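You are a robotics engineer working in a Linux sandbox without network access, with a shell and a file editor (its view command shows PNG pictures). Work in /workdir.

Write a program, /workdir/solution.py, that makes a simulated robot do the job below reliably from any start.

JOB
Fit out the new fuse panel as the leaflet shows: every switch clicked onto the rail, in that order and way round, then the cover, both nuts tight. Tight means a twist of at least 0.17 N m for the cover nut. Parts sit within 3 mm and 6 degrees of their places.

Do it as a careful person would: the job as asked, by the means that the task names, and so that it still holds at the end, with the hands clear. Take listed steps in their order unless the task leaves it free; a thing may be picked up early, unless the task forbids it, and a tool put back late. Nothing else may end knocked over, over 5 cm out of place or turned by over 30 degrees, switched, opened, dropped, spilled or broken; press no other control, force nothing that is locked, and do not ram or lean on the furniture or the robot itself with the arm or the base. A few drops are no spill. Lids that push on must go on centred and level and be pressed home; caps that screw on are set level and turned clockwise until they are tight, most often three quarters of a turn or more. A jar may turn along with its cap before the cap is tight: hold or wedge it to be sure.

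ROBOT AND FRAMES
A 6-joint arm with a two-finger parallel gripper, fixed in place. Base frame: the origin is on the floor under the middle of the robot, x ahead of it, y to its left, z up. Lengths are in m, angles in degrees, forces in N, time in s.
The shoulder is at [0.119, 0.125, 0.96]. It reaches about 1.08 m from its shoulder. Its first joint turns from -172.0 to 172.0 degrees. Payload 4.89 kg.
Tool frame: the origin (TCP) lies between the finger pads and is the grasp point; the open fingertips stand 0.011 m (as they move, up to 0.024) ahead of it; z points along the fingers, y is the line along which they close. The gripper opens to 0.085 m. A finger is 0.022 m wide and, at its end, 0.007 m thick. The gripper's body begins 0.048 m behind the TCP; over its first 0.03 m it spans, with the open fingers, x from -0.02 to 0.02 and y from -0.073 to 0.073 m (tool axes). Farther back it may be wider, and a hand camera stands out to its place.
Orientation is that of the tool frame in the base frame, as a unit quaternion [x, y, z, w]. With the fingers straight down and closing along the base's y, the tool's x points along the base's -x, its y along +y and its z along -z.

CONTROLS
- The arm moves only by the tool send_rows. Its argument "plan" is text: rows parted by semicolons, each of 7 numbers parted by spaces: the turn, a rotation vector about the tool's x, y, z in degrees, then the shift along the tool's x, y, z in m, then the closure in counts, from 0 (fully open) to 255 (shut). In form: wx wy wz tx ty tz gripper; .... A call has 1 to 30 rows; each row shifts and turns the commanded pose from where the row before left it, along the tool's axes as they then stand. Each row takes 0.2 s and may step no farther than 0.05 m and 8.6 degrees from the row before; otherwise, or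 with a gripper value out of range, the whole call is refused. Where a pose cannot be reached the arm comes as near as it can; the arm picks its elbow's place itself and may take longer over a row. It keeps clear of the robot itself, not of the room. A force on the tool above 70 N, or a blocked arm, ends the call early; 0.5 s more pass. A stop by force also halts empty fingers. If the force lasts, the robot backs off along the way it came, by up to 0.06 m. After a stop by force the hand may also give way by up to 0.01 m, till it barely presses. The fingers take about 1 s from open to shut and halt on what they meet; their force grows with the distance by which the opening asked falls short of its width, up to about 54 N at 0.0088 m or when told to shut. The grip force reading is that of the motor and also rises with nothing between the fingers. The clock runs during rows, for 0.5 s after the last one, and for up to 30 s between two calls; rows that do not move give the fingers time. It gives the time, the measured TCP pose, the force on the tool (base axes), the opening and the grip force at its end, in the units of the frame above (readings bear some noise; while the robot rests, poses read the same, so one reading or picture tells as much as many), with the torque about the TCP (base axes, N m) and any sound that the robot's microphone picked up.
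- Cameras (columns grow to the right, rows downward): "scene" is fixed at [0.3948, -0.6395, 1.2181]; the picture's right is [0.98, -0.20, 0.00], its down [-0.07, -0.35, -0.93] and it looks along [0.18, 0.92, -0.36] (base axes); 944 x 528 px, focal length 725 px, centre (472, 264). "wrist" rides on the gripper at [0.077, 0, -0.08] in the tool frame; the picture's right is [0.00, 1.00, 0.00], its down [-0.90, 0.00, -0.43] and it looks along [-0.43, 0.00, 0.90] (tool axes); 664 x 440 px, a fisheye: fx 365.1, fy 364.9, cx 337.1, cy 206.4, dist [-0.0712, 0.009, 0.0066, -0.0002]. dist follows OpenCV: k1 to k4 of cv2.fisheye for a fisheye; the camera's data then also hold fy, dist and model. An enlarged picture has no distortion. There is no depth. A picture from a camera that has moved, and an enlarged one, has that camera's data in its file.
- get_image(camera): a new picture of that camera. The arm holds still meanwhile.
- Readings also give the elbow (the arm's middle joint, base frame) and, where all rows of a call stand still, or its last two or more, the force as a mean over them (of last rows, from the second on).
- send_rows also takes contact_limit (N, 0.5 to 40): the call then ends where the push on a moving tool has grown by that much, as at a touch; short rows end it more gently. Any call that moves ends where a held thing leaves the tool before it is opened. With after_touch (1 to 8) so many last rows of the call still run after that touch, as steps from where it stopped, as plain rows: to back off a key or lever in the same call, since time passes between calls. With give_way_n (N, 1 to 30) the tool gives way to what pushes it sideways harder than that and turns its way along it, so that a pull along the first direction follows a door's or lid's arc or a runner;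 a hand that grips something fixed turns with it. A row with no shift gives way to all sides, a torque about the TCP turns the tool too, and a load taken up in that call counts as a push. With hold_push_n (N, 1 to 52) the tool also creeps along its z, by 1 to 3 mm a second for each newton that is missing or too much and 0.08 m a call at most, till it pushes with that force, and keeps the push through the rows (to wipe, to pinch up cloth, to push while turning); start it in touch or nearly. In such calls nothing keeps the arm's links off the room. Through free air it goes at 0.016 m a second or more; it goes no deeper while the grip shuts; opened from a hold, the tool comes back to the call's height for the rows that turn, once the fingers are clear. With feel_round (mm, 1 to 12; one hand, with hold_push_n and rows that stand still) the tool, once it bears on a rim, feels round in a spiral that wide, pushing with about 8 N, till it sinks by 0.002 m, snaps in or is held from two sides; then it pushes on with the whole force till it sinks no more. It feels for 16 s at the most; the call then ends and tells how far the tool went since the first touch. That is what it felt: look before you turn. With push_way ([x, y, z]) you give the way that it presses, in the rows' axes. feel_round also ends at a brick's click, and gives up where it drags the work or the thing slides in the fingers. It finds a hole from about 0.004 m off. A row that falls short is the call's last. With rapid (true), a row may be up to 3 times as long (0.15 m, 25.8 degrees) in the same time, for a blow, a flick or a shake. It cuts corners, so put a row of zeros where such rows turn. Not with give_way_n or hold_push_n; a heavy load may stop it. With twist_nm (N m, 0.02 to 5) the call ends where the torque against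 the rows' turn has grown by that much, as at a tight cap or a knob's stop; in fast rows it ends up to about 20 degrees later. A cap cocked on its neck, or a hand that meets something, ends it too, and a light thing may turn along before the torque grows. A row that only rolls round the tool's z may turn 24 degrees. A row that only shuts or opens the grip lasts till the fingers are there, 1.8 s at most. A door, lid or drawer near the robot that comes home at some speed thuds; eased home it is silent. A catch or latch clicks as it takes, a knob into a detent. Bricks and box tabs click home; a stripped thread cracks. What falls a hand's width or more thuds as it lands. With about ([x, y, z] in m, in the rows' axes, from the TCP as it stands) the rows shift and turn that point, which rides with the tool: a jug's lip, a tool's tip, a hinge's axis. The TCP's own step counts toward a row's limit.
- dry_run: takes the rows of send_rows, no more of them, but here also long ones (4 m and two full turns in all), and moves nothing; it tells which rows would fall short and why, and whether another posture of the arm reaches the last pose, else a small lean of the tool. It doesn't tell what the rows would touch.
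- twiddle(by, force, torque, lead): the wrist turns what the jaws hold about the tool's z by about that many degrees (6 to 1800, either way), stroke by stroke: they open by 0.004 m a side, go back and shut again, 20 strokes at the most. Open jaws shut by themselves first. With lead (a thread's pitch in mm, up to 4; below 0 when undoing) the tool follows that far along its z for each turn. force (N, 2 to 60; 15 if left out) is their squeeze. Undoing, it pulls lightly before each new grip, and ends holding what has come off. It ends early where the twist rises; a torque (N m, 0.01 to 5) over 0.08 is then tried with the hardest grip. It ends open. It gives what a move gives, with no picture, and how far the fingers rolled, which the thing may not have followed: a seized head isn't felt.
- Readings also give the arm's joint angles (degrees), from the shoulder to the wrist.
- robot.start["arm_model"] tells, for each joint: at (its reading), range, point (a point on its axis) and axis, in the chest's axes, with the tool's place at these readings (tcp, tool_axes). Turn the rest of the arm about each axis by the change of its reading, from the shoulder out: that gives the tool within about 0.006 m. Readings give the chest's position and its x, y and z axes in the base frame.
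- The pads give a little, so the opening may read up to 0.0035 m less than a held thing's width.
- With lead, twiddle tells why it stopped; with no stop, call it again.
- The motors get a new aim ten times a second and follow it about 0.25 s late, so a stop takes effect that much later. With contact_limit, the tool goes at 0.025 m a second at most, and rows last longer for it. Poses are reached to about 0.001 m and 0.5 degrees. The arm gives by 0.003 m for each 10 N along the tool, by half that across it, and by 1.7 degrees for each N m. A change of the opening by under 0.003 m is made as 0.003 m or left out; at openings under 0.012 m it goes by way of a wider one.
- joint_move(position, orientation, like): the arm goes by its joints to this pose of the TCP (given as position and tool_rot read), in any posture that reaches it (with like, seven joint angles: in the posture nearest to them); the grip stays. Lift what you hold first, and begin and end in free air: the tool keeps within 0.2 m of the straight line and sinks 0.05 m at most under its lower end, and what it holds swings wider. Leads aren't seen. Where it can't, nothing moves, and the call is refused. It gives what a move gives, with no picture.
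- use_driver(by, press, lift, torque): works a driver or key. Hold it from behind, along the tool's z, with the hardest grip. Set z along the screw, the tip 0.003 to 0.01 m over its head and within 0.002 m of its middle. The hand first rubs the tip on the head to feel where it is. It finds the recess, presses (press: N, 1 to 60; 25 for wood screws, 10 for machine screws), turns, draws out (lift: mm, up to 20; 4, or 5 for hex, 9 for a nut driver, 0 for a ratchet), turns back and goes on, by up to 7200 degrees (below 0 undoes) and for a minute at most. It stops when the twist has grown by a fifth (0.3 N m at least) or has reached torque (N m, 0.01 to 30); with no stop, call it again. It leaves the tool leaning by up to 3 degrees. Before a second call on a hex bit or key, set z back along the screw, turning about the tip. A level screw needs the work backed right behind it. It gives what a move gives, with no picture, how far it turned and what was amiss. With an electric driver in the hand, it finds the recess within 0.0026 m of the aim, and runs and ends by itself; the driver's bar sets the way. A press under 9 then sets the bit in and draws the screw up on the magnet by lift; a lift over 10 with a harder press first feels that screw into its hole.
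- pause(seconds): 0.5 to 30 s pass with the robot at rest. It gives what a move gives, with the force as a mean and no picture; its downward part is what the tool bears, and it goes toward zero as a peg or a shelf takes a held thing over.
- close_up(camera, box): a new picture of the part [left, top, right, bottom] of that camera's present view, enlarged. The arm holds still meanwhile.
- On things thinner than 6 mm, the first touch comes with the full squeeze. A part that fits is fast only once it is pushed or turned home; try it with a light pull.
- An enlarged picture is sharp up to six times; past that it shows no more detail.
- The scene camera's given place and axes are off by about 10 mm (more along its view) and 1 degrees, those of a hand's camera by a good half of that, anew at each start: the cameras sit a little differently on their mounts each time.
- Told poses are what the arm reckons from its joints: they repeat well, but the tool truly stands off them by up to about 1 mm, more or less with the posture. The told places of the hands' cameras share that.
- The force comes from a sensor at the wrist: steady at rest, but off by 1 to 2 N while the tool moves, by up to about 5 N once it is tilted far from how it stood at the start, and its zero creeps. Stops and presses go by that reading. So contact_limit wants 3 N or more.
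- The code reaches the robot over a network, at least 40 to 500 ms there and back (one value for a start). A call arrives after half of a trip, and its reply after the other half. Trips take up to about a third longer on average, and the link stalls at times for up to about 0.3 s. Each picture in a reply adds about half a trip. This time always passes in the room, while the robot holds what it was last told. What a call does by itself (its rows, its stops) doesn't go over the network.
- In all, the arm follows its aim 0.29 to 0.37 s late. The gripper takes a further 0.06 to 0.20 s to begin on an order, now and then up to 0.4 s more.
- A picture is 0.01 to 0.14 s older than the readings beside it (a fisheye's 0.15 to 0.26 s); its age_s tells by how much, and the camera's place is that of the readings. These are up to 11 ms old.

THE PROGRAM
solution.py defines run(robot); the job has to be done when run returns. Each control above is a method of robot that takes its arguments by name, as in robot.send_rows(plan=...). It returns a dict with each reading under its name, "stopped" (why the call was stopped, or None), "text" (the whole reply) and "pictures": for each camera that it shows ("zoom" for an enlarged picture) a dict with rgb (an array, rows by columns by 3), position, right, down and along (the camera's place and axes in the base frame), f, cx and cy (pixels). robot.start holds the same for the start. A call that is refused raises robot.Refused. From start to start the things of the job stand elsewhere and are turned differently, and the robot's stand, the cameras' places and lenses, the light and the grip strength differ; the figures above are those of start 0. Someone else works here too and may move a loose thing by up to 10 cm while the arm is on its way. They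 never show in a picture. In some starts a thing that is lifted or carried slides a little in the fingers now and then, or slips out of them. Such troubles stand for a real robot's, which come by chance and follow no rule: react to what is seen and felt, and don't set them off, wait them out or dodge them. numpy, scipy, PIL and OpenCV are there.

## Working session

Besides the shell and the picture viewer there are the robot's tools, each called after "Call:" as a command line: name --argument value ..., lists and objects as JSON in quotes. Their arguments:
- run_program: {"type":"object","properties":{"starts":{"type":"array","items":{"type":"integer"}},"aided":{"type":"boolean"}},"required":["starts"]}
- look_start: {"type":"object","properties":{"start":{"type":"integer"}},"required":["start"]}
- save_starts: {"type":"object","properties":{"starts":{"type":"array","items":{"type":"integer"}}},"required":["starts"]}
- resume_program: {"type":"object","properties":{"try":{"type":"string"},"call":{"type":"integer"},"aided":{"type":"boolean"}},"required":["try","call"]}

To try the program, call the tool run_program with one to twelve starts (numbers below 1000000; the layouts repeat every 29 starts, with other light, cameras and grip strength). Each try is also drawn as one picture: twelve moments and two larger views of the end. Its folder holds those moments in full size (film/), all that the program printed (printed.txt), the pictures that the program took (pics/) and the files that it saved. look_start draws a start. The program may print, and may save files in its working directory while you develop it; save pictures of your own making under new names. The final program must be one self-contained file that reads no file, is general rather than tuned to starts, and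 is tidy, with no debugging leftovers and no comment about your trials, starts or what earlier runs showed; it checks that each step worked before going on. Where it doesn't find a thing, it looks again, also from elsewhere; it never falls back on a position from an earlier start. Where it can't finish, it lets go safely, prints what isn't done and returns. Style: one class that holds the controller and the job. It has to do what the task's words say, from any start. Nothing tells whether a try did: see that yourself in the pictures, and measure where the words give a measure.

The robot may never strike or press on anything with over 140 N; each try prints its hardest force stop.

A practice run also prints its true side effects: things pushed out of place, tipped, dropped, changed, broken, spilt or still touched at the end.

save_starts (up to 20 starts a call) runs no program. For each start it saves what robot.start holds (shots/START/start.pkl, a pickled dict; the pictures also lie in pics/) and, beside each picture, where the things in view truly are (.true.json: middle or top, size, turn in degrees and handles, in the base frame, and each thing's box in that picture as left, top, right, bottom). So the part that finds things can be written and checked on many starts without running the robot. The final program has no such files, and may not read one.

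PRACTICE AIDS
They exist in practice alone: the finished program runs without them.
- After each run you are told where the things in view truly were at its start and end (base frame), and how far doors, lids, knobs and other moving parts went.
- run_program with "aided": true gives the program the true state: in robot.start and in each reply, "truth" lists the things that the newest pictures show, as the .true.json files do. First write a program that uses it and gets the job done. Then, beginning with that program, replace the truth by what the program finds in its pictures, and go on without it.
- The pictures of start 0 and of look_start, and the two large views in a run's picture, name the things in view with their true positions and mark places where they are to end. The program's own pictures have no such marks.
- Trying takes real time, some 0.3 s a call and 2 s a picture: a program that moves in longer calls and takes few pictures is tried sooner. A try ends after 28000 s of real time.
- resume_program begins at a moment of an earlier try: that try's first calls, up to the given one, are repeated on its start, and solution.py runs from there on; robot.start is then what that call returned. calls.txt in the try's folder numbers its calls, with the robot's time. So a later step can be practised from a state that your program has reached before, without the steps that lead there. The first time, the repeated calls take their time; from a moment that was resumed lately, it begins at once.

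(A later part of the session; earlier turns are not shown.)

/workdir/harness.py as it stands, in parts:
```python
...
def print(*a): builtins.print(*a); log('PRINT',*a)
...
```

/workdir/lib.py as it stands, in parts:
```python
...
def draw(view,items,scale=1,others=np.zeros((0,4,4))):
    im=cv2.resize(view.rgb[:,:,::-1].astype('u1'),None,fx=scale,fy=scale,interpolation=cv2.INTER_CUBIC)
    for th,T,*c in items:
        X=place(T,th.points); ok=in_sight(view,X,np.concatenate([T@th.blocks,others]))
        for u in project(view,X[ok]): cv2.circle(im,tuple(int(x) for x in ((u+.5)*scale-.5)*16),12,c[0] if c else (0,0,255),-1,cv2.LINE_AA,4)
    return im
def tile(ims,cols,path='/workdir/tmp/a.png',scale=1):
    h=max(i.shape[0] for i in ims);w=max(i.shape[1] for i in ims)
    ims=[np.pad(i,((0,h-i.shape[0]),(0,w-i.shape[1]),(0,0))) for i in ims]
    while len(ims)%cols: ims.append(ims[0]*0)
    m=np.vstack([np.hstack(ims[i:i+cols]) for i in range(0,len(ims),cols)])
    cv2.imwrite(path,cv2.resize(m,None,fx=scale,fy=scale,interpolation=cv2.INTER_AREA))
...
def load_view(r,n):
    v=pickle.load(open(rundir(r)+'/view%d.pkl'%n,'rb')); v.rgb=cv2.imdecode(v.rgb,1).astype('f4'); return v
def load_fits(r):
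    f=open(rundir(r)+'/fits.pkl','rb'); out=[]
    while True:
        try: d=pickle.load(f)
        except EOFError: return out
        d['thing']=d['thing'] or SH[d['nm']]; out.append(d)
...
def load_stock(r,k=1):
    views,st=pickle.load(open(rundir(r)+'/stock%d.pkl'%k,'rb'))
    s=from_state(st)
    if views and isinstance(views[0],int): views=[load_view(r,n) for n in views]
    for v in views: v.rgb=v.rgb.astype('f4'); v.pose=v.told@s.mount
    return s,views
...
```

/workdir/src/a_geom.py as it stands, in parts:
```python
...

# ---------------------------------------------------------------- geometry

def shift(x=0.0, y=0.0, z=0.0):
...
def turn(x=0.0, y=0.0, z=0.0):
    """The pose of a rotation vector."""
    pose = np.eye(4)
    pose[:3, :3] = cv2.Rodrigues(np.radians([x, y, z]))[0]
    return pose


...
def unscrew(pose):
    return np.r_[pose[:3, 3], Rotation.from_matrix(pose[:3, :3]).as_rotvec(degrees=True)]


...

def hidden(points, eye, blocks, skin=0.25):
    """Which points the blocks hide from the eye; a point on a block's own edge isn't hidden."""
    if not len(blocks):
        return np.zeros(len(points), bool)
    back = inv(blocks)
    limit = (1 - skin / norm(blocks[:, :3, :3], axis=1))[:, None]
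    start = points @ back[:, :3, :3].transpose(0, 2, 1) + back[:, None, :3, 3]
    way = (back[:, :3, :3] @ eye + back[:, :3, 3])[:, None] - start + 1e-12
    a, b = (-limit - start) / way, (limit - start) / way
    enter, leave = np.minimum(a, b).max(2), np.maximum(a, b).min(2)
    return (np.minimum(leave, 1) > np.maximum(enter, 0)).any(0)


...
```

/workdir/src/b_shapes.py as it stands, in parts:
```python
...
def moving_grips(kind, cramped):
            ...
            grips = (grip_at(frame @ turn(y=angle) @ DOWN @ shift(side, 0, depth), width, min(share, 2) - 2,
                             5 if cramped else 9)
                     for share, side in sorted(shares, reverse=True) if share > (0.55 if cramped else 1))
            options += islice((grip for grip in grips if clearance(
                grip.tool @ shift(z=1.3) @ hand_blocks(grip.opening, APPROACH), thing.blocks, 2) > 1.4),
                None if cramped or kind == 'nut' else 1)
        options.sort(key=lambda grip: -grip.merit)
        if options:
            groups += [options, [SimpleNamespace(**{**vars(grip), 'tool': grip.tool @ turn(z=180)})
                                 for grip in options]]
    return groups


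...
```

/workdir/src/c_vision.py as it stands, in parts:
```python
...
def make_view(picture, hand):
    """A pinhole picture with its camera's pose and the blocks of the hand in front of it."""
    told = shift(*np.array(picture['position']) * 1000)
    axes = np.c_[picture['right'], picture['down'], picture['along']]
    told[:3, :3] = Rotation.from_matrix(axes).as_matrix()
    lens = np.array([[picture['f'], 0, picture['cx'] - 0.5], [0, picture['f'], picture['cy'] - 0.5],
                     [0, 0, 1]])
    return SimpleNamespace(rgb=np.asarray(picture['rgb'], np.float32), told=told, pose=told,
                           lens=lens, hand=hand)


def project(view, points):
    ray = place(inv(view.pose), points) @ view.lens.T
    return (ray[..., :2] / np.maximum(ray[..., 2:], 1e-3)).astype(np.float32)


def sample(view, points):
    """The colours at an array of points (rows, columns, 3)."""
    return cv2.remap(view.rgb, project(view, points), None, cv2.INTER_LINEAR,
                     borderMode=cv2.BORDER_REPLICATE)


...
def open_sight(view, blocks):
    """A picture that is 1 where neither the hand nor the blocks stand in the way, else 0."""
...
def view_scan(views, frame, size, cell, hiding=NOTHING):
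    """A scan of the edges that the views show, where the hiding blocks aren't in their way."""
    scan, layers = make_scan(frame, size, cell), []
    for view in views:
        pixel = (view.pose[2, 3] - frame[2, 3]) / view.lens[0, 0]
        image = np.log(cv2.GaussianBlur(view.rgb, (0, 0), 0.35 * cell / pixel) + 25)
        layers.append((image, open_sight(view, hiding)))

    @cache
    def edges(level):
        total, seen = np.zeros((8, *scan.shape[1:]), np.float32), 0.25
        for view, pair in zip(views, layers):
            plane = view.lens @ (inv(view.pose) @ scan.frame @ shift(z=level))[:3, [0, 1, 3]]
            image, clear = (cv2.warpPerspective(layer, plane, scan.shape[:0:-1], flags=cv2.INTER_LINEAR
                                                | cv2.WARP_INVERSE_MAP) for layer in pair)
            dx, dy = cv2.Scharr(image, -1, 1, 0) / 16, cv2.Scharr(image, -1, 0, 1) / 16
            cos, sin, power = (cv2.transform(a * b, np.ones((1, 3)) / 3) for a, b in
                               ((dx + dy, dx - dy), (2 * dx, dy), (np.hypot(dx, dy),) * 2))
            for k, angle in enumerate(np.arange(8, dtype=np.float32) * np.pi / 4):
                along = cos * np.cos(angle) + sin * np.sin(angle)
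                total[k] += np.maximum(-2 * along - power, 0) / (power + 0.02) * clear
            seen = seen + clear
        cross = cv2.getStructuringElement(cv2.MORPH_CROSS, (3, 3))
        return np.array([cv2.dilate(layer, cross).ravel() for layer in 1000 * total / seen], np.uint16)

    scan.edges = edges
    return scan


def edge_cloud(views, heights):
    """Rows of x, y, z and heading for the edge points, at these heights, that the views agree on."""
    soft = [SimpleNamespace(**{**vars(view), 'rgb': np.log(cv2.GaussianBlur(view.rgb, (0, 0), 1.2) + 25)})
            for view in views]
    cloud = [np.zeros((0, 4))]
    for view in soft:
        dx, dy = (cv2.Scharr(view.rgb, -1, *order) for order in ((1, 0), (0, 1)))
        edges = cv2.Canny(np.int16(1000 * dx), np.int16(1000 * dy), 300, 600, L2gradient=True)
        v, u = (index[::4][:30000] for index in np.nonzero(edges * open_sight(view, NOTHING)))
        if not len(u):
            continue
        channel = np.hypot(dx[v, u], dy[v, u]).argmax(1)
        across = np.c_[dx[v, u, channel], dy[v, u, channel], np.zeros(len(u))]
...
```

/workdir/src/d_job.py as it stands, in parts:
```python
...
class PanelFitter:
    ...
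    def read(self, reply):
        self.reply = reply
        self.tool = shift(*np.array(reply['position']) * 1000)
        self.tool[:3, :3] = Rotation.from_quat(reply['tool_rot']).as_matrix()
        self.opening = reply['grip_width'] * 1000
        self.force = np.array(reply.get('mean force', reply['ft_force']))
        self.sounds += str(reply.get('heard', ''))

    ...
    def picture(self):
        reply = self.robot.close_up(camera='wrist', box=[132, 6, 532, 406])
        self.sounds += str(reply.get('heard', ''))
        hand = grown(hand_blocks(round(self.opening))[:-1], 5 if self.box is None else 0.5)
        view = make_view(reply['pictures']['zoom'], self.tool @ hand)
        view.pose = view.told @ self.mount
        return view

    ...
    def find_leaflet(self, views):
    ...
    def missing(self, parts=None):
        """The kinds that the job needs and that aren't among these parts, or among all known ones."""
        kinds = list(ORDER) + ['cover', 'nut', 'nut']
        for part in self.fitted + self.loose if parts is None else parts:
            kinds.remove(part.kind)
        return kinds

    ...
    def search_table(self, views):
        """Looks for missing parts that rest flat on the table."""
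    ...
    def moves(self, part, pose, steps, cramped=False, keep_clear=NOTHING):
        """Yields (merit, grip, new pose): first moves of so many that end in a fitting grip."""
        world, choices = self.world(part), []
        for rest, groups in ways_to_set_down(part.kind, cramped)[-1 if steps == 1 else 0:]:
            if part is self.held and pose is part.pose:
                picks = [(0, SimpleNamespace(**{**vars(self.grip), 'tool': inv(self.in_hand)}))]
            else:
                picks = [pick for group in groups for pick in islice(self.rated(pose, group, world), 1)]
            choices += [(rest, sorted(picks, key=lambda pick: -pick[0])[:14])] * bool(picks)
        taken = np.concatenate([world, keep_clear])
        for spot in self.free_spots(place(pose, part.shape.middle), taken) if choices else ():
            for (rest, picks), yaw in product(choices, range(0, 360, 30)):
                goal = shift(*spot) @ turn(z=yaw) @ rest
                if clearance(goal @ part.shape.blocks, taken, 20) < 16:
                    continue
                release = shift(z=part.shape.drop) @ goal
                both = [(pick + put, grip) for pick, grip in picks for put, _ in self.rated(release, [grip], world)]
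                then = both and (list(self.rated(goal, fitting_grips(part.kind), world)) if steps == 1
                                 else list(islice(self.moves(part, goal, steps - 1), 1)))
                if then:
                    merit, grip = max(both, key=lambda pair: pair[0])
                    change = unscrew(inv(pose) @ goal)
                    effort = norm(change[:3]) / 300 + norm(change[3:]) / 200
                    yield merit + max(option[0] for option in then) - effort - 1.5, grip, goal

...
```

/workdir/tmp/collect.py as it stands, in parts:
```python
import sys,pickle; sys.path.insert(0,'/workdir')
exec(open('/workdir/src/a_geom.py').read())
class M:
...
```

Call:
run_program --starts '[19,20,21,22,23,24,25,26]'

```text
start 19: the program ran to its end; ended at 1324 s after 708 calls; force stops 0; side effects: none; picture: runs/035_start19/film.png
truly, at the start (base frame, m): fuse panel cover middle [0.463, 0.288, 0.749], turned -48.0 degrees; main switch middle [0.787, 0.028, 0.758], turned -130.0 degrees; earth trip switch middle [0.465, 0.612, 0.758], turned 36.0 degrees; grey breaker middle [0.252, 0.445, 0.779], turned -69.0 degrees; grey breaker middle [0.881, 0.103, 0.779], turned -59.0 degrees; blue breaker middle [0.721, 0.172, 0.779], turned -62.0 degrees; blue breaker middle [0.392, 0.691, 0.779], turned -68.0 degrees; orange breaker middle [0.609, 0.111, 0.779], turned -68.0 degrees; green breaker middle [0.375, 0.53, 0.779], turned -74.0 degrees; yellow breaker middle [0.33, 0.609, 0.779], turned -11.0 degrees; green breaker middle [0.823, 0.178, 0.779], turned -37.0 degrees; cover nut middle [0.222, 0.568, 0.747], turned -55.0 degrees; cover nut middle [0.837, 0.267, 0.747], turned 131.0 degrees
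truly, at the end (base frame, m): fuse panel cover middle [0.615, 0.404, 0.815], turned -45.0 degrees; main switch middle [0.551, 0.467, 0.796], turned -45.0 degrees; earth trip switch middle [0.577, 0.442, 0.796], turned -45.0 degrees; grey breaker middle [0.596, 0.422, 0.796], turned -45.0 degrees; grey breaker middle [0.609, 0.409, 0.796], turned -45.0 degrees; blue breaker middle [0.622, 0.397, 0.796], turned -45.0 degrees; blue breaker middle [0.634, 0.384, 0.796], turned -45.0 degrees; orange breaker middle [0.647, 0.371, 0.796], turned -46.0 degrees; green breaker middle [0.66, 0.358, 0.796], turned -45.0 degrees; yellow breaker middle [0.673, 0.345, 0.796], turned -45.0 degrees; green breaker middle [0.686, 0.332, 0.796], turned -45.0 degrees; cover nut middle [0.52, 0.499, 0.816], turned -169.0 degrees; cover nut middle [0.711, 0.308, 0.816], turned -26.0 degrees; fuse panel leaflet middle [0.855, 0.475, 0.873], turned -39.0 degrees
The panel is fitted out.

start 20: the program did not end by itself; ended at 61 s after 34 calls; force stops 0; side effects: none; picture: runs/035_start20/film.png
truly, at the start (base frame, m): fuse panel cover middle [0.479, 0.277, 0.749], turned -49.0 degrees; main switch middle [0.955, 0.121, 0.758], turned -26.0 degrees; earth trip switch middle [0.511, 0.74, 0.758], turned -117.0 degrees; grey breaker middle [0.389, 0.585, 0.779], turned -46.0 degrees; grey breaker middle [0.916, 0.197, 0.779], turned -51.0 degrees; blue breaker middle [0.721, 0.181, 0.779], turned -50.0 degrees; blue breaker middle [0.387, 0.707, 0.779], turned -8.0 degrees; orange breaker middle [0.77, 0.121, 0.779], turned -61.0 degrees; green breaker middle [0.341, 0.445, 0.779], turned -49.0 degrees; yellow breaker middle [0.211, 0.514, 0.779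], turned -38.0 degrees; green breaker middle [0.851, 0.257, 0.779], turned -27.0 degrees; cover nut middle [0.35, 0.811, 0.747], turned -79.0 degrees; cover nut middle [0.777, 0.274, 0.747], turned 40.0 degrees
truly, at the end (base frame, m): fuse panel cover middle [0.479, 0.277, 0.749], turned -49.0 degrees; main switch middle [0.955, 0.121, 0.758], turned -26.0 degrees; earth trip switch middle [0.511, 0.74, 0.758], turned -117.0 degrees; grey breaker middle [0.389, 0.585, 0.779], turned -46.0 degrees; grey breaker middle [0.916, 0.197, 0.779], turned -51.0 degrees; blue breaker middle [0.721, 0.181, 0.779], turned -50.0 degrees; blue breaker middle [0.387, 0.707, 0.779], turned -8.0 degrees; orange breaker middle [0.77, 0.121, 0.779], turned -61.0 degrees; green breaker middle [0.341, 0.445, 0.779], turned -49.0 degrees; yellow breaker middle [0.211, 0.514, 0.779], turned -38.0 degrees; green breaker middle [0.851, 0.257, 0.779], turned -27.0 degrees; cover nut middle [0.35, 0.811, 0.747], turned -79.0 degrees; cover nut middle [0.777, 0.274, 0.747], turned 40.0 degrees; fuse panel leaflet middle [0.865, 0.481, 0.873], turned -44.0 degrees

start 21: the program ran to its end; ended at 3952 s after 1519 calls; force stops 0; side effects: none; picture: runs/035_start21/film.png
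truly, at the start (base frame, m): fuse panel cover middle [0.451, 0.306, 0.749], turned -44.0 degrees; main switch middle [0.811, 0.348, 0.758], turned 121.0 degrees; earth trip switch middle [0.268, 0.736, 0.758], turned 95.0 degrees; grey breaker middle [0.296, 0.552, 0.779], turned -38.0 degrees; grey breaker middle [0.884, 0.178, 0.779], turned -8.0 degrees; blue breaker middle [0.743, 0.247, 0.779], turned -36.0 degrees; blue breaker middle [0.379, 0.69, 0.779], turned -72.0 degrees; orange breaker middle [0.599, 0.095, 0.779], turned -38.0 degrees; green breaker middle [0.364, 0.501, 0.779], turned -24.0 degrees; yellow breaker middle [0.185, 0.543, 0.779], turned -16.0 degrees; green breaker middle [0.758, 0.17, 0.779], turned -66.0 degrees; cover nut middle [0.301, 0.458, 0.747], turned 157.0 degrees; cover nut middle [0.751, 0.032, 0.747], turned -22.0 degrees; fuse panel leaflet middle [0.702, 0.674, 0.873], turned -58.0 degrees
truly, at the end (base frame, m): fuse panel cover middle [0.579, 0.439, 0.815], turned -45.0 degrees; main switch middle [0.515, 0.503, 0.796], turned -45.0 degrees; earth trip switch middle [0.541, 0.477, 0.796], turned -46.0 degrees; grey breaker middle [0.573, 0.445, 0.796], turned -45.0 degrees; grey breaker middle [0.561, 0.458, 0.796], turned -45.0 degrees; blue breaker middle [0.586, 0.432, 0.796], turned -45.0 degrees; blue breaker middle [0.599, 0.419, 0.796], turned -45.0 degrees; orange breaker middle [0.612, 0.406, 0.796], turned -45.0 degrees; green breaker middle [0.625, 0.393, 0.796], turned -45.0 degrees; yellow breaker middle [0.638, 0.38, 0.796], turned -45.0 degrees; green breaker middle [0.651, 0.368, 0.796], turned -45.0 degrees; cover nut middle [0.484, 0.534, 0.816], turned 44.0 degrees; cover nut middle [0.675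, 0.343, 0.816], turned -173.0 degrees; fuse panel leaflet middle [0.702, 0.674, 0.873], turned -58.0 degrees
switch 1 (red): the red part slipped out of the fingers
switch 1 (red): the red part is not where it was
switch 1 (red): the red part slipped out of the fingers
switch 3 (grey): the grey part slipped out of the fingers
switch 6 (blue): the blue part is not where it was
switch 6 (blue): the blue part slipped out of the fingers
switch 10 (green): the green part is not where it was
The panel is fitted out.

start 22: the program ran to its end; ended at 1899 s after 798 calls; force stops 0; side effects: none; picture: runs/035_start22/film.png
truly, at the start (base frame, m): fuse panel cover middle [0.584, 0.178, 0.749], turned 140.0 degrees; main switch middle [0.994, -0.03, 0.758], turned 109.0 degrees; earth trip switch middle [0.539, 0.624, 0.758], turned -132.0 degrees; grey breaker middle [0.41, 0.318, 0.779], turned -58.0 degrees; grey breaker middle [0.848, 0.163, 0.779], turned -77.0 degrees; blue breaker middle [0.745, 0.063, 0.779], turned -55.0 degrees; blue breaker middle [0.418, 0.467, 0.779], turned -28.0 degrees; orange breaker middle [0.77, 0.004, 0.779], turned -73.0 degrees; green breaker middle [0.474, 0.422, 0.779], turned -35.0 degrees; yellow breaker middle [0.373, 0.509, 0.779], turned -61.0 degrees; green breaker middle [0.945, 0.114, 0.779], turned -31.0 degrees; cover nut middle [0.499, 0.548, 0.747], turned -104.0 degrees; cover nut middle [0.763, -0.095, 0.747], turned 143.0 degrees
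truly, at the end (base frame, m): fuse panel cover middle [0.685, 0.333, 0.815], turned -45.0 degrees; main switch middle [0.622, 0.397, 0.796], turned -45.0 degrees; earth trip switch middle [0.647, 0.371, 0.796], turned -45.0 degrees; grey breaker middle [0.667, 0.352, 0.796], turned -45.0 degrees; grey breaker middle [0.679, 0.339, 0.796], turned -45.0 degrees; blue breaker middle [0.705, 0.313, 0.796], turned -45.0 degrees; blue breaker middle [0.692, 0.326, 0.796], turned -45.0 degrees; orange breaker middle [0.718, 0.3, 0.796], turned -45.0 degrees; green breaker middle [0.731, 0.287, 0.796], turned -45.0 degrees; yellow breaker middle [0.744, 0.274, 0.796], turned -45.0 degrees; green breaker middle [0.757, 0.262, 0.796], turned -45.0 degrees; cover nut middle [0.781, 0.237, 0.816], turned 89.0 degrees; cover nut middle [0.59, 0.428, 0.816], turned 10.0 degrees; fuse panel leaflet middle [0.94, 0.447, 0.873], turned -56.0 degrees
switch 1 (red): the fingers met something on the way to the red part
The panel is fitted out.

start 23: the program ran to its end; ended at 1540 s after 759 calls; force stops 0; side effects: none; picture: runs/035_start23/film.png
truly, at the start (base frame, m): fuse panel cover middle [0.568, 0.191, 0.749], turned -44.0 degrees; main switch middle [0.91, 0.175, 0.779], turned 161.0 degrees; earth trip switch middle [0.592, 0.513, 0.758], turned 40.0 degrees; grey breaker middle [0.387, 0.381, 0.779], turned -42.0 degrees; grey breaker middle [0.976, 0.028, 0.779], turned -29.0 degrees; blue breaker middle [0.732, 0.003, 0.779], turned -8.0 degrees; blue breaker middle [0.531, 0.591, 0.779], turned -37.0 degrees; orange breaker middle [0.83, 0.08, 0.779], turned -78.0 degrees; green breaker middle [0.5, 0.422, 0.779], turned -21.0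 degrees; yellow breaker middle [0.387, 0.487, 0.779], turned -73.0 degrees; green breaker middle [1.02, 0.138, 0.779], turned -49.0 degrees; cover nut middle [0.352, 0.559, 0.747], turned 149.0 degrees; cover nut middle [0.969, -0.104, 0.747], turned -39.0 degrees
truly, at the end (base frame, m): fuse panel cover middle [0.722, 0.296, 0.815], turned -45.0 degrees; main switch middle [0.657, 0.361, 0.796], turned -45.0 degrees; earth trip switch middle [0.683, 0.336, 0.796], turned -45.0 degrees; grey breaker middle [0.702, 0.316, 0.796], turned -45.0 degrees; grey breaker middle [0.715, 0.303, 0.796], turned -45.0 degrees; blue breaker middle [0.728, 0.291, 0.796], turned -45.0 degrees; blue breaker middle [0.741, 0.278, 0.796], turned -45.0 degrees; orange breaker middle [0.753, 0.265, 0.796], turned -45.0 degrees; green breaker middle [0.766, 0.252, 0.796], turned -46.0 degrees; yellow breaker middle [0.779, 0.239, 0.796], turned -45.0 degrees; green breaker middle [0.792, 0.226, 0.796], turned -45.0 degrees; cover nut middle [0.626, 0.392, 0.816], turned 11.0 degrees; cover nut middle [0.817, 0.202, 0.816], turned 162.0 degrees; fuse panel leaflet middle [0.906, 0.441, 0.873], turned -40.0 degrees
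The panel is fitted out.

start 24: the program ran to its end; ended at 1582 s after 790 calls; force stops 0; side effects: none; picture: runs/035_start24/film.png
truly, at the start (base frame, m): fuse panel cover middle [0.516, 0.241, 0.749], turned -39.0 degrees; main switch middle [0.784, 0.179, 0.758], turned 53.0 degrees; earth trip switch middle [0.349, 0.677, 0.758], turned -72.0 degrees; grey breaker middle [0.449, 0.504, 0.779], turned -63.0 degrees; grey breaker middle [0.96, 0.151, 0.779], turned -30.0 degrees; blue breaker middle [0.688, 0.098, 0.779], turned -76.0 degrees; blue breaker middle [0.484, 0.709, 0.779], turned -31.0 degrees; orange breaker middle [0.813, 0.078, 0.779], turned -58.0 degrees; green breaker middle [0.364, 0.434, 0.779], turned -45.0 degrees; yellow breaker middle [0.43, 0.575, 0.779], turned -52.0 degrees; green breaker middle [0.901, 0.175, 0.779], turned -26.0 degrees; cover nut middle [0.296, 0.502, 0.747], turned 19.0 degrees; cover nut middle [0.767, -0.068, 0.747], turned 62.0 degrees
truly, at the end (base frame, m): fuse panel cover middle [0.652, 0.367, 0.815], turned -45.0 degrees; main switch middle [0.586, 0.432, 0.796], turned -45.0 degrees; earth trip switch middle [0.612, 0.406, 0.796], turned -45.0 degrees; grey breaker middle [0.631, 0.387, 0.796], turned -45.0 degrees; grey breaker middle [0.644, 0.374, 0.796], turned -45.0 degrees; blue breaker middle [0.67, 0.348, 0.796], turned -45.0 degrees; blue breaker middle [0.657, 0.361, 0.796], turned -45.0 degrees; orange breaker middle [0.683, 0.336, 0.796], turned -45.0 degrees; green breaker middle [0.696, 0.323, 0.796], turned -45.0 degrees; yellow breaker middle [0.708, 0.31, 0.796], turned -45.0 degrees; green breaker middle [0.721, 0.297, 0.796], turned -45.0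 degrees; cover nut middle [0.746, 0.272, 0.816], turned 54.0 degrees; cover nut middle [0.555, 0.463, 0.816], turned -64.0 degrees; fuse panel leaflet middle [0.868, 0.545, 0.873], turned -32.0 degrees
starting the right nut: the nut did not go onto its stud
The panel is fitted out.

start 25: the program did not end by itself; ended at 60 s after 34 calls; force stops 0; side effects: none; picture: runs/035_start25/film.png
truly, at the start (base frame, m): fuse panel cover middle [0.439, 0.303, 0.749], turned -45.0 degrees; main switch middle [1.011, 0.265, 0.758], turned -29.0 degrees; earth trip switch middle [0.254, 0.72, 0.758], turned -36.0 degrees; grey breaker middle [0.222, 0.493, 0.779], turned -22.0 degrees; grey breaker middle [0.852, 0.154, 0.779], turned -64.0 degrees; blue breaker middle [0.604, 0.205, 0.779], turned -44.0 degrees; blue breaker middle [0.342, 0.646, 0.779], turned -56.0 degrees; orange breaker middle [0.731, 0.153, 0.779], turned -52.0 degrees; green breaker middle [0.307, 0.469, 0.779], turned -67.0 degrees; yellow breaker middle [0.397, 0.612, 0.779], turned -61.0 degrees; green breaker middle [0.775, 0.255, 0.779], turned -14.0 degrees; cover nut middle [0.257, 0.399, 0.747], turned 25.0 degrees; cover nut middle [0.819, 0.205, 0.747], turned 139.0 degrees
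truly, at the end (base frame, m): fuse panel cover middle [0.439, 0.303, 0.749], turned -45.0 degrees; main switch middle [1.011, 0.265, 0.758], turned -29.0 degrees; earth trip switch middle [0.254, 0.72, 0.758], turned -36.0 degrees; grey breaker middle [0.222, 0.493, 0.779], turned -22.0 degrees; grey breaker middle [0.852, 0.154, 0.779], turned -64.0 degrees; blue breaker middle [0.604, 0.205, 0.779], turned -44.0 degrees; blue breaker middle [0.342, 0.646, 0.779], turned -56.0 degrees; orange breaker middle [0.731, 0.153, 0.779], turned -52.0 degrees; green breaker middle [0.307, 0.469, 0.779], turned -67.0 degrees; yellow breaker middle [0.397, 0.612, 0.779], turned -61.0 degrees; green breaker middle [0.775, 0.255, 0.779], turned -14.0 degrees; cover nut middle [0.257, 0.399, 0.747], turned 25.0 degrees; cover nut middle [0.819, 0.205, 0.747], turned 139.0 degrees; fuse panel leaflet middle [0.854, 0.539, 0.873], turned -37.0 degrees

start 26: the program ran to its end; ended at 1743 s after 891 calls; force stops 0; side effects: none; picture: runs/035_start26/film.png
truly, at the start (base frame, m): fuse panel cover middle [0.487, 0.265, 0.749], turned -43.0 degrees; main switch middle [0.877, 0.02, 0.758], turned -3.0 degrees; earth trip switch middle [0.494, 0.632, 0.758], turned -84.0 degrees; grey breaker middle [0.349, 0.528, 0.779], turned -26.0 degrees; grey breaker middle [0.964, 0.229, 0.779], turned -39.0 degrees; blue breaker middle [0.64, 0.106, 0.779], turned -35.0 degrees; blue breaker middle [0.415, 0.718, 0.779], turned -42.0 degrees; orange breaker middle [0.688, 0.073, 0.779], turned -66.0 degrees; green breaker middle [0.398, 0.487, 0.779], turned -39.0 degrees; yellow breaker middle [0.338, 0.635, 0.779], turned -28.0 degrees; green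 breaker middle [0.725, 0.212, 0.779], turned -38.0 degrees; cover nut middle [0.233, 0.627, 0.747], turned 78.0 degrees; cover nut middle [0.779, 0.158, 0.747], turned 146.0 degrees
truly, at the end (base frame, m): fuse panel cover middle [0.616, 0.403, 0.815], turned -45.0 degrees; main switch middle [0.551, 0.467, 0.796], turned -45.0 degrees; earth trip switch middle [0.577, 0.442, 0.796], turned -45.0 degrees; grey breaker middle [0.596, 0.422, 0.796], turned -45.0 degrees; grey breaker middle [0.609, 0.409, 0.796], turned -45.0 degrees; blue breaker middle [0.634, 0.384, 0.796], turned -45.0 degrees; blue breaker middle [0.622, 0.397, 0.796], turned -45.0 degrees; orange breaker middle [0.647, 0.371, 0.796], turned -45.0 degrees; green breaker middle [0.686, 0.332, 0.796], turned -45.0 degrees; yellow breaker middle [0.673, 0.345, 0.796], turned -45.0 degrees; green breaker middle [0.66, 0.358, 0.796], turned -45.0 degrees; cover nut middle [0.52, 0.499, 0.816], turned -43.0 degrees; cover nut middle [0.711, 0.308, 0.816], turned 59.0 degrees; fuse panel leaflet middle [0.759, 0.646, 0.873], turned -43.0 degrees
starting the right nut: the nut did not go onto its stud
starting the right nut: the nut did not go onto its stud
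The panel is fitted out.
```

```bash
cd /workdir && for s in 20 25; do tail -4 runs/035_start$s/log.txt | cut -c1-600; cat runs/035_start$s/printed.txt | tail -5; ls -la --time-style=full-iso runs/035_start$s | awk '{print $7,$9}' | sort | sed -n '2p;$p'; done; grep -h "   plan" runs/035_*/log.txt | awk '{print $2}' | sort -n | tail -12 | tr '\n' ' '; for d in runs/035_*; do echo $d $(grep -c ^GRASP $d/log.txt); done
```

```text
STEP #0 finding the box and the parts
  #1 t2 4  [ 283.8  383.8 1110. ] lag [-0.2  0.   0. ] [0. 0. 0.] F [-0.2 -0.3 -0.1] w85.1    
  #2 t3 2  [ 283.8  383.9 1109.9] lag [-0.2  0.1 -0.1] [0. 0. 0.] F [-0.1 -0.1 -0.5] w85.1    
   adopt 3s []
00:00:00.000000000 calls.txt
04:12:18.772151154 .
STEP #0 finding the box and the parts
  #1 t2 5  [ 151.6  563.4 1109.7] lag [-0.2 -0.1 -0.3] [0. 0. 0.] F [-0.3 -0.1 -0.3] w85.1    
  #2 t3 2  [ 151.7  563.4 1109.7] lag [-0.1 -0.1 -0.3] [0. 0. 0.] F [-0.2  0.  -0.6] w85.1    
   adopt 2s []
00:00:00.000000000 calls.txt
04:11:50.532149963 .
2.1s 2.1s 2.3s 3.0s 4.5s 4.9s 5.3s 5.4s 5.5s 5.7s 8.5s 11.0s runs/035_start19 16
runs/035_start20 0
runs/035_start21 32
runs/035_start22 17
runs/035_start23 18
runs/035_start24 18
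runs/035_start25 0
runs/035_start26 19
```

```bash
cd /workdir && free -m; ls runs/035_start20 | tr '\n' ' '; tail -3 runs/035_start20/calls.txt | cut -c1-200; cat > tmp/t6.py <<'E'
exec(open('/workdir/lib.py').read())
import faulthandler,sys,resource; faulthandler.dump_traceback_later(100,exit=True)
s,views=load_stock(sys.argv[1],1)
s.look_about=lambda spot:print('look about',spot) or []
t=time.time(); s.find_leaflet(views); s.search_table(views); print(time.time()-t,s.missing(),resource.getrusage(0).ru_maxrss/1e3)
E
python3 tmp/t6.py 35_20; python3 tmp/t6.py 35_25; grep adopt runs/035_start19/log.txt | head -2 | cut -c1-200
```

```text
               total        used        free      shared  buff/cache   available
Mem:            3984         302        3760          13          91        3682
Swap:              0           0           0
calls.txt film film.png fits.pkl log.txt pics printed.txt solution.py state_finding-the-box-and-the-parts_0.pkl stock1.pkl view10.pkl view12.pkl view14.pkl view16.pkl view18.pkl view20.pkl view22.pkl view24.pkl view26.pkl view28.pkl view30.pkl view32.pkl view34.pkl view4.pkl view6.pkl view8.pkl 32 57.5 s close_up
33 60.5 s send_rows
34 60.7 s close_up
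13.964048862457275 ['cover'] 445.064
12.774832010269165 ['cover'] 445.708
   adopt 3s []
   adopt 40s [('nut', [-395.0, -161.0, 0.0]), ('black', [-261.0, 4.0, 18.0]), ('nut', [253.0, 61.0, -0.0]), ('red', [384.0, -106.0, 18.0]), ('green', [-260.0, -80.0, 0.0]), ('grey', [-287.0, -228.0, 0
```

```bash
cd /workdir && python3 - <<'E'
p='src/a_geom.py'; s=open(p).read()
s=s.replace('''        return np.zeros(len(points), bool)
    back = inv(blocks)
''','''        return np.zeros(len(points), bool)
    if len(blocks) > 1 and len(blocks) * len(points) > 30000:        # by halves, to save memory
        return hidden(points, eye, blocks[::2]) | hidden(points, eye, blocks[1::2])
    back = inv(blocks)
''')
s=s.replace('def hidden(points, eye, blocks, skin=0.25):','def hidden(points, eye, blocks):').replace('(1 - skin / norm','(1 - 0.25 / norm')
open(p,'w').write(s)
p='src/c_vision.py'; s=open(p).read()
s=s.replace('''    return SimpleNamespace(rgb=np.asarray(picture['rgb'], np.float32), told=told, pose=told,
                           lens=lens, hand=hand)''','''    return SimpleNamespace(rgb=np.ascontiguousarray(picture['rgb'], np.uint8), told=told, pose=told,
                           lens=lens, hand=hand)''')
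s=s.replace('''    return cv2.remap(view.rgb, project(view, points), None, cv2.INTER_LINEAR,
                     borderMode=cv2.BORDER_REPLICATE)
''','''    return np.float32(cv2.remap(view.rgb, project(view, points), None, cv2.INTER_LINEAR,
                                borderMode=cv2.BORDER_REPLICATE))


def softened(view, blur):
    """The picture blurred and on a log scale, so that edges count alike in light and shade."""
    return np.log(cv2.GaussianBlur(np.float32(view.rgb), (0, 0), blur) + 25)
''')
s=s.replace('''        image = np.log(cv2.GaussianBlur(view.rgb, (0, 0), 0.35 * cell / pixel) + 25)
        layers.append((image, open_sight(view, hiding)))
''','''        layers.append((softened(view, 0.35 * cell / pixel), open_sight(view, hiding)))
''')
s=s.replace('''    soft = [SimpleNamespace(**{**vars(view), 'rgb': np.log(cv2.GaussianBlur(view.rgb, (0, 0), 1.2) + 25)})
            for view in views]
''','''    soft = [changed(view, rgb=softened(view, 1.2)) for view in views]
''')
open(p,'w').write(s)
p='src/a_geom.py'; s=open(p).read()
s=s.replace('''# ---------------------------------------------------------------- geometry
''','''def changed(record, **fields):
    return SimpleNamespace(**{**vars(record), **fields})


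# ---------------------------------------------------------------- geometry
''')
open(p,'w').write(s)
p='src/b_shapes.py'; s=open(p).read()
s=s.replace('''            groups += [options, [SimpleNamespace(**{**vars(grip), 'tool': grip.tool @ turn(z=180)})
                                 for grip in options]]
''','''            groups += [options, [changed(grip, tool=grip.tool @ turn(z=180)) for grip in options]]
''')
open(p,'w').write(s)
p='src/d_job.py'; s=open(p).read()
s=s.replace("SimpleNamespace(**{**vars(self.grip), 'tool': inv(self.in_hand)})","changed(self.grip, tool=inv(self.in_hand))")
open(p,'w').write(s)
p='lib.py'; s=open(p).read()
s=s.replace(".astype('f4')","")
open(p,'w').write(s)
E
time python3 tmp/t7.py; for s in 24 26; do grep -n -m1 -B42 "did not go onto" runs/035_start$s/log.txt | grep -vE "SIGHT|MEASURE" | cut -c1-170; done | head -44;  sed -n '/STEP.*starting the right/,/did not go/p' runs/035_start26/log.txt | head -24 | cut -c1-170
```

```text
import 100
views 114
9 (664, 664, 3)
leaflet 232
scan 264
adopt 312
scan 376
adopt 415
table 415
[]
grips 415
about 415
891-      fit nut sup 0.87 n 68 [-0.07 -0.27 -0.2   0.03 -0.2  -0.  ]
892-      fit nut sup 0.87 n 68 [ 0.27 -0.23 -0.57  0.17 -0.69 -0.01]
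893-   slide [ 0.75 -0.05  0.85  0.09 -1.14 -0.1 ] True
894-      fit box sup 0.67 n 277 [ 0.59  0.15 -0.27 -0.22 -0.08  0.08]
895-  #606 t1180 3  [136.2   0.5 117.3] lag [-0.2  0.  -0.2] [-0.08  0.08 -0.27] F [-0.2  0.6 -0.2] w24.1    
896-  #607 t1182 11 {'contact_limit': 4} [136.5   0.7 113.9] lag [0.  0.2 0. ] [-0.08  0.08 -0.27] F [-0.1  0.9  0.8] w24.1  stopped in row 5: the force on the tool chang
897-  #608 t1184 4 {'hold_push_n': 5} [136.5   0.7 113.9] lag [0.  0.2 0. ] [-0.08  0.08 -0.27] F [-0.3  0.1  3.9] w24.1    
898-  #609 t1185 3  [136.5   1.  118. ] lag [ 0.   0.5 -2.3] [-0.08  0.08 -0.27] F [ 0.   0.3 -0.1] w24.1    
901-      fit nut sup 0.87 n 68 [ 0.16  0.36  0.02  0.01 -0.14 -0.  ]
902-      fit nut sup 0.88 n 68 [ 0.31  0.39 -0.11  0.06 -0.39 -0.  ]
903-   slide [ 0.66  0.3   0.83  0.07 -1.28 -0.1 ] True
904-      fit box sup 0.67 n 269 [ 0.83  0.26 -0.13 -0.17 -0.08  0.06]
905-  #611 t1188 3  [134.4   0.3 117.7] lag [-0.1 -0.5  0.1] [-0.08  0.08  0.3 ] F [-0.   0.6  0.1] w24.1    
906-  #612 t1189 3  [134.4   0.3 117.6] lag [-0.2 -0.9  0.1] [-0.12  0.14  0.48] F [0.  0.8 0. ] w24.1    
907-  #613 t1190 3  [135.    1.2 117.4] lag [ 0.3 -0.3 -0.1] [ 0.05 -0.23  0.2 ] F [ 0.   0.5 -0. ] w24.1    
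908-  #614 t1192 3  [134.5   1.  117.7] lag [ 0.  -0.4  0. ] [-0.08 -0.01  0.11] F [-0.1  0.6 -0.2] w24.1    
909-  #615 t1194 11 {'contact_limit': 4} [134.3   1.2 114.1] lag [-0.2 -0.1  0. ] [-0.08 -0.01  0.11] F [-0.1  0.8  0.8] w24.1  stopped in row 6: the force on the tool ch
910-  #616 t1196 4 {'hold_push_n': 5} [134.3   1.2 114.1] lag [-0.2 -0.1  0. ] [-0.17 -0.09  0.11] F [-0.6 -0.1  3.8] w24.1    
911-  #617 t1197 3  [134.5   1.3 117.8] lag [ 0.1  0.  -2.9] [-0.08 -0.01  0.11] F [-0.   0.5 -0.1] w24.1    
914-      fit nut sup 0.87 n 68 [-0.   -0.16 -0.09  0.02 -0.13 -0.  ]
915-      fit nut sup 0.87 n 68 [ 0.21 -0.16 -0.35  0.02 -0.37 -0.  ]
916-   slide [ 0.73  0.14  0.92  0.06 -1.41 -0.1 ] True
917-      fit box sup 0.67 n 276 [ 0.76  0.14 -0.4  -0.22 -0.06  0.08]
918-  #619 t1200 3  [135.3   1.7 117.6] lag [-0.3 -0.1  0.2] [-0.08  0.08 -0.16] F [-0.1  0.6  0.1] w24.1    
919-  #620 t1202 11 {'contact_limit': 4} [135.2   2.  113.7] lag [-0.4  0.2  0. ] [-0.08  0.08 -0.16] F [-0.   0.7  0.8] w24.1  stopped in row 6: the force on the tool ch
920-  #621 t1203 4 {'hold_push_n': 5} [135.1   1.9 113.7] lag [-0.5  0.1  0. ] [-0.08  0.08  0.41] F [-0.6  0.   3.9] w24.1    
921-  #622 t1205 3  [135.5   2.1 119.1] lag [-0.1  0.3 -1.5] [-0.08  0.08  0.3 ] F [-0.1  0.5 -0.3] w24.1    
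924-      fit nut sup 0.87 n 68 [-0.05 -0.03 -0.13  0.03 -0.12 -0.  ]
925-      fit nut sup 0.87 n 68 [ 0.21 -0.01 -0.45  0.11 -0.42 -0.  ]
926-   slide [ 0.84  0.09  1.05  0.03 -1.53 -0.1 ] True
927-      fit box sup 0.69 n 303 [ 0.75  0.28 -0.18 -0.18 -0.05  0.08]
928-  #624 t1207 3  [135.8  -0.8 117.3] lag [ 0.2 -0.6 -0.4] [-0.08  0.08  0.3 ] F [ 0.2  0.8 -0.1] w24.1    
929-  #625 t1208 3  [135.3  -0.2 117.1] lag [-0.2 -0.3 -0.8] [ 0.02 -0.2   0.14] F [-0.   0.4 -0.1] w24.1    
930-  #626 t1210 11 {'contact_limit': 4} [134.8  -0.4 112.7] lag [-0.6 -0.5  0. ] [ 0.02 -0.2   0.14] F [-0.3  0.3 -0.5] w24.1  stopped in row 6: the force on the tool ch
931-  #627 t1212 4 {'hold_push_n': 5} [134.9  -0.2 110.2] lag [-0.6 -0.3 -2.5] [0.12 0.04 0.14] F [-3.2  0.6  2.4] w24.1    
932-  #628 t1214 3  [135.9  -0.5 118.3] lag [ 0.4 -0.6 -4.3] [0.12 0.04 0.14] F [-0.1  0.3 -0.2] w24.1    
933:PRINT starting the right nut: the nut did not go onto its stud
922-  #615 t1174 3  [138.1   1.9 118.1] lag [ 0.3  0.3 -0.5] [0.08 0.24 0.  ] F [-1.4  1.3  0.4] w23.1    
923-  #616 t1175 3  [137.9   1.8 118.7] lag [ 0.3  0.3 -0.2] [ 0.13 -0.42  0.  ] F [-1.4  1.3  0.4] w23.1    
924-  #617 t1176 3  [137.9   1.8 118.6] lag [ 0.4  0.4 -0.3] [-0.15 -0.28  0.  ] F [-1.5  1.   0.1] w23.1    
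925-  #618 t1178 11 {'contact_limit': 4} [137.9   1.8 114.4] lag [0.4 0.4 0. ] [-0.15 -0.28  0.  ] F [-1.2  1.1  1.2] w23.1  stopped in row 6: the force on the tool chang
926-  #619 t1180 4 {'hold_push_n': 5} [137.9   1.8 114.4] lag [0.4 0.4 0. ] [-0.15 -0.28  0.  ] F [-1.6  0.4  4.2] w23.1    
927-  #620 t1182 3  [137.8   1.9 119.9] lag [ 0.3  0.5 -1.7] [-0.15 -0.28  0.  ] F [-1.3  0.8 -0.2] w23.1    
930-      fit nut sup 0.87 n 66 [ 0.15  0.15  0.13  0.04 -0.06 -0.  ]
STEP #584 starting the right nut
REACH #584 nut
  #585 t1122 2  [-134.8   -1.1  159. ] lag [-0.1 -0.4  0.3] [-0.   -0.    1.08] F [-1.1  0.7  0.4] w33.3    
  #586 t1126 16  [288.6 -58.3  89.9] lag [-0.3 -1.2  0.2] [-0.09  0.21 -0.3 ] F [-1.3  1.4  0.7] w33.3    
CONFIRM #586 nut
      fit nut sup 0.77 n 72 [ 0.27 -0.24 -0.01  0.   -0.   -0.  ]
   inspect True nut nut {'nut': 0.0} print 1 2
GRASP #587 nut
  #588 t1128 3  [288.8 -58.1  61.4] lag [-0.3 -0.8 -0.3] [-0.09  0.21 -0.3 ] F [-1.1  0.9  1.1] w33.3    
  #589 t1130 5 {'contact_limit': 6} [288.6 -57.9  30.2] lag [-0.5 -0.6  0.5] [-0.09  0.21 -0.3 ] F [-1.8  0.5  1.5] w33.3    
CONFIRM #589 nut
      fit nut sup 0.82 n 70 [-0.27 -0.35 -0.03 -0.   -0.   -0.  ]
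  #591 t1132 2  [288.6 -58.   30.3] lag [-0.6 -0.7  0.6] [-0.09  0.21 -0.3 ] F [-1.7  0.6  1.6] w23.5    
  #592 t1133 3 {'contact_limit': 40} [288.7 -58.   44. ] lag [-0.4 -0.7  0.3] [-0.15  0.06 -0.3 ] F [-1.5  1.1  0.4] w23.5    
  #593 t1135 3  [288.4 -58.1  69.7] lag [-0.8 -0.8 -0. ] [-0.09  0.21 -0.3 ] F [-1.4  0.9 -0.1] w23.5    
  #595 t1144 37  [135.2   0.1 138.5] lag [-0.  -0.2  0.2] [-0.32  0.   -0.34] F [-1.1  0.9  0.3] w23.5    
SIGHT #595
MEASURE_HELD #596
      fit nut sup 0.83 n 68 [-0.05 -0.68 -0.35 -0.07 -0.37  0.  ]
      fit nut sup 0.86 n 68 [ 0.87 -0.66 -1.26 -0.01 -1.56  0.  ]
   slide [-0.06 -0.65  0.91 -0.02 -0.58 -0.3 ] True
      fit box sup 0.62 n 463 [ 0.61  0.31 -0.7  -0.25 -0.13 -0.01]
  #597 t1146 3  [136.6   0.5 118.7] lag [ 0.4 -0.   0.4] [-0.   -0.32  0.  ] F [-1.1  1.4  0.4] w23.5    
SIGHT #597
real	1m1.232s
user	1m15.265s
sys	0m0.851s
```

```bash
cd /workdir && ls runs/035_start24/view6[0-4]*; cat > tmp/t8.py <<'E'
exec(open('/workdir/lib.py').read())
import sys
r=sys.argv[1]; fits=load_fits(r); ims=[]
for n in map(int,sys.argv[2:]):
    v=load_view(r,n); F=[d for d in fits if d['n']==n]
    nut=F[0]['r'][0]; box=F[-1]['r'][0]; c=project(v,nut[None,:3,3])[0].astype(int)
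    im=draw(v,[(NUT,nut),(F[-1]['thing'],box,(255,0,255))],3); raw=draw(v,[],3)
    for a in (raw,im): ims.append(a[max(c[1]*3-400,0):c[1]*3+250,c[0]*3-330:c[0]*3+330])
    print(unscrew(inv(box)@nut))
tile(ims,2 if len(ims)<5 else 3)
E
python3 tmp/t8.py 35_24 623
```

```text
runs/035_start24/view60.pkl
runs/035_start24/view600.pkl
runs/035_start24/view605.pkl
runs/035_start24/view610.pkl
runs/035_start24/view618.pkl
runs/035_start24/view62.pkl
runs/035_start24/view623.pkl
runs/035_start24/view631.pkl
runs/035_start24/view633.pkl
runs/035_start24/view638.pkl
runs/035_start24/view64.pkl
runs/035_start24/view641.pkl
runs/035_start24/view643.pkl
runs/035_start24/view645.pkl
runs/035_start24/view647.pkl
runs/035_start24/view649.pkl
[ 134.83    1.29   88.41   -1.99   -0.47 -139.64]
```

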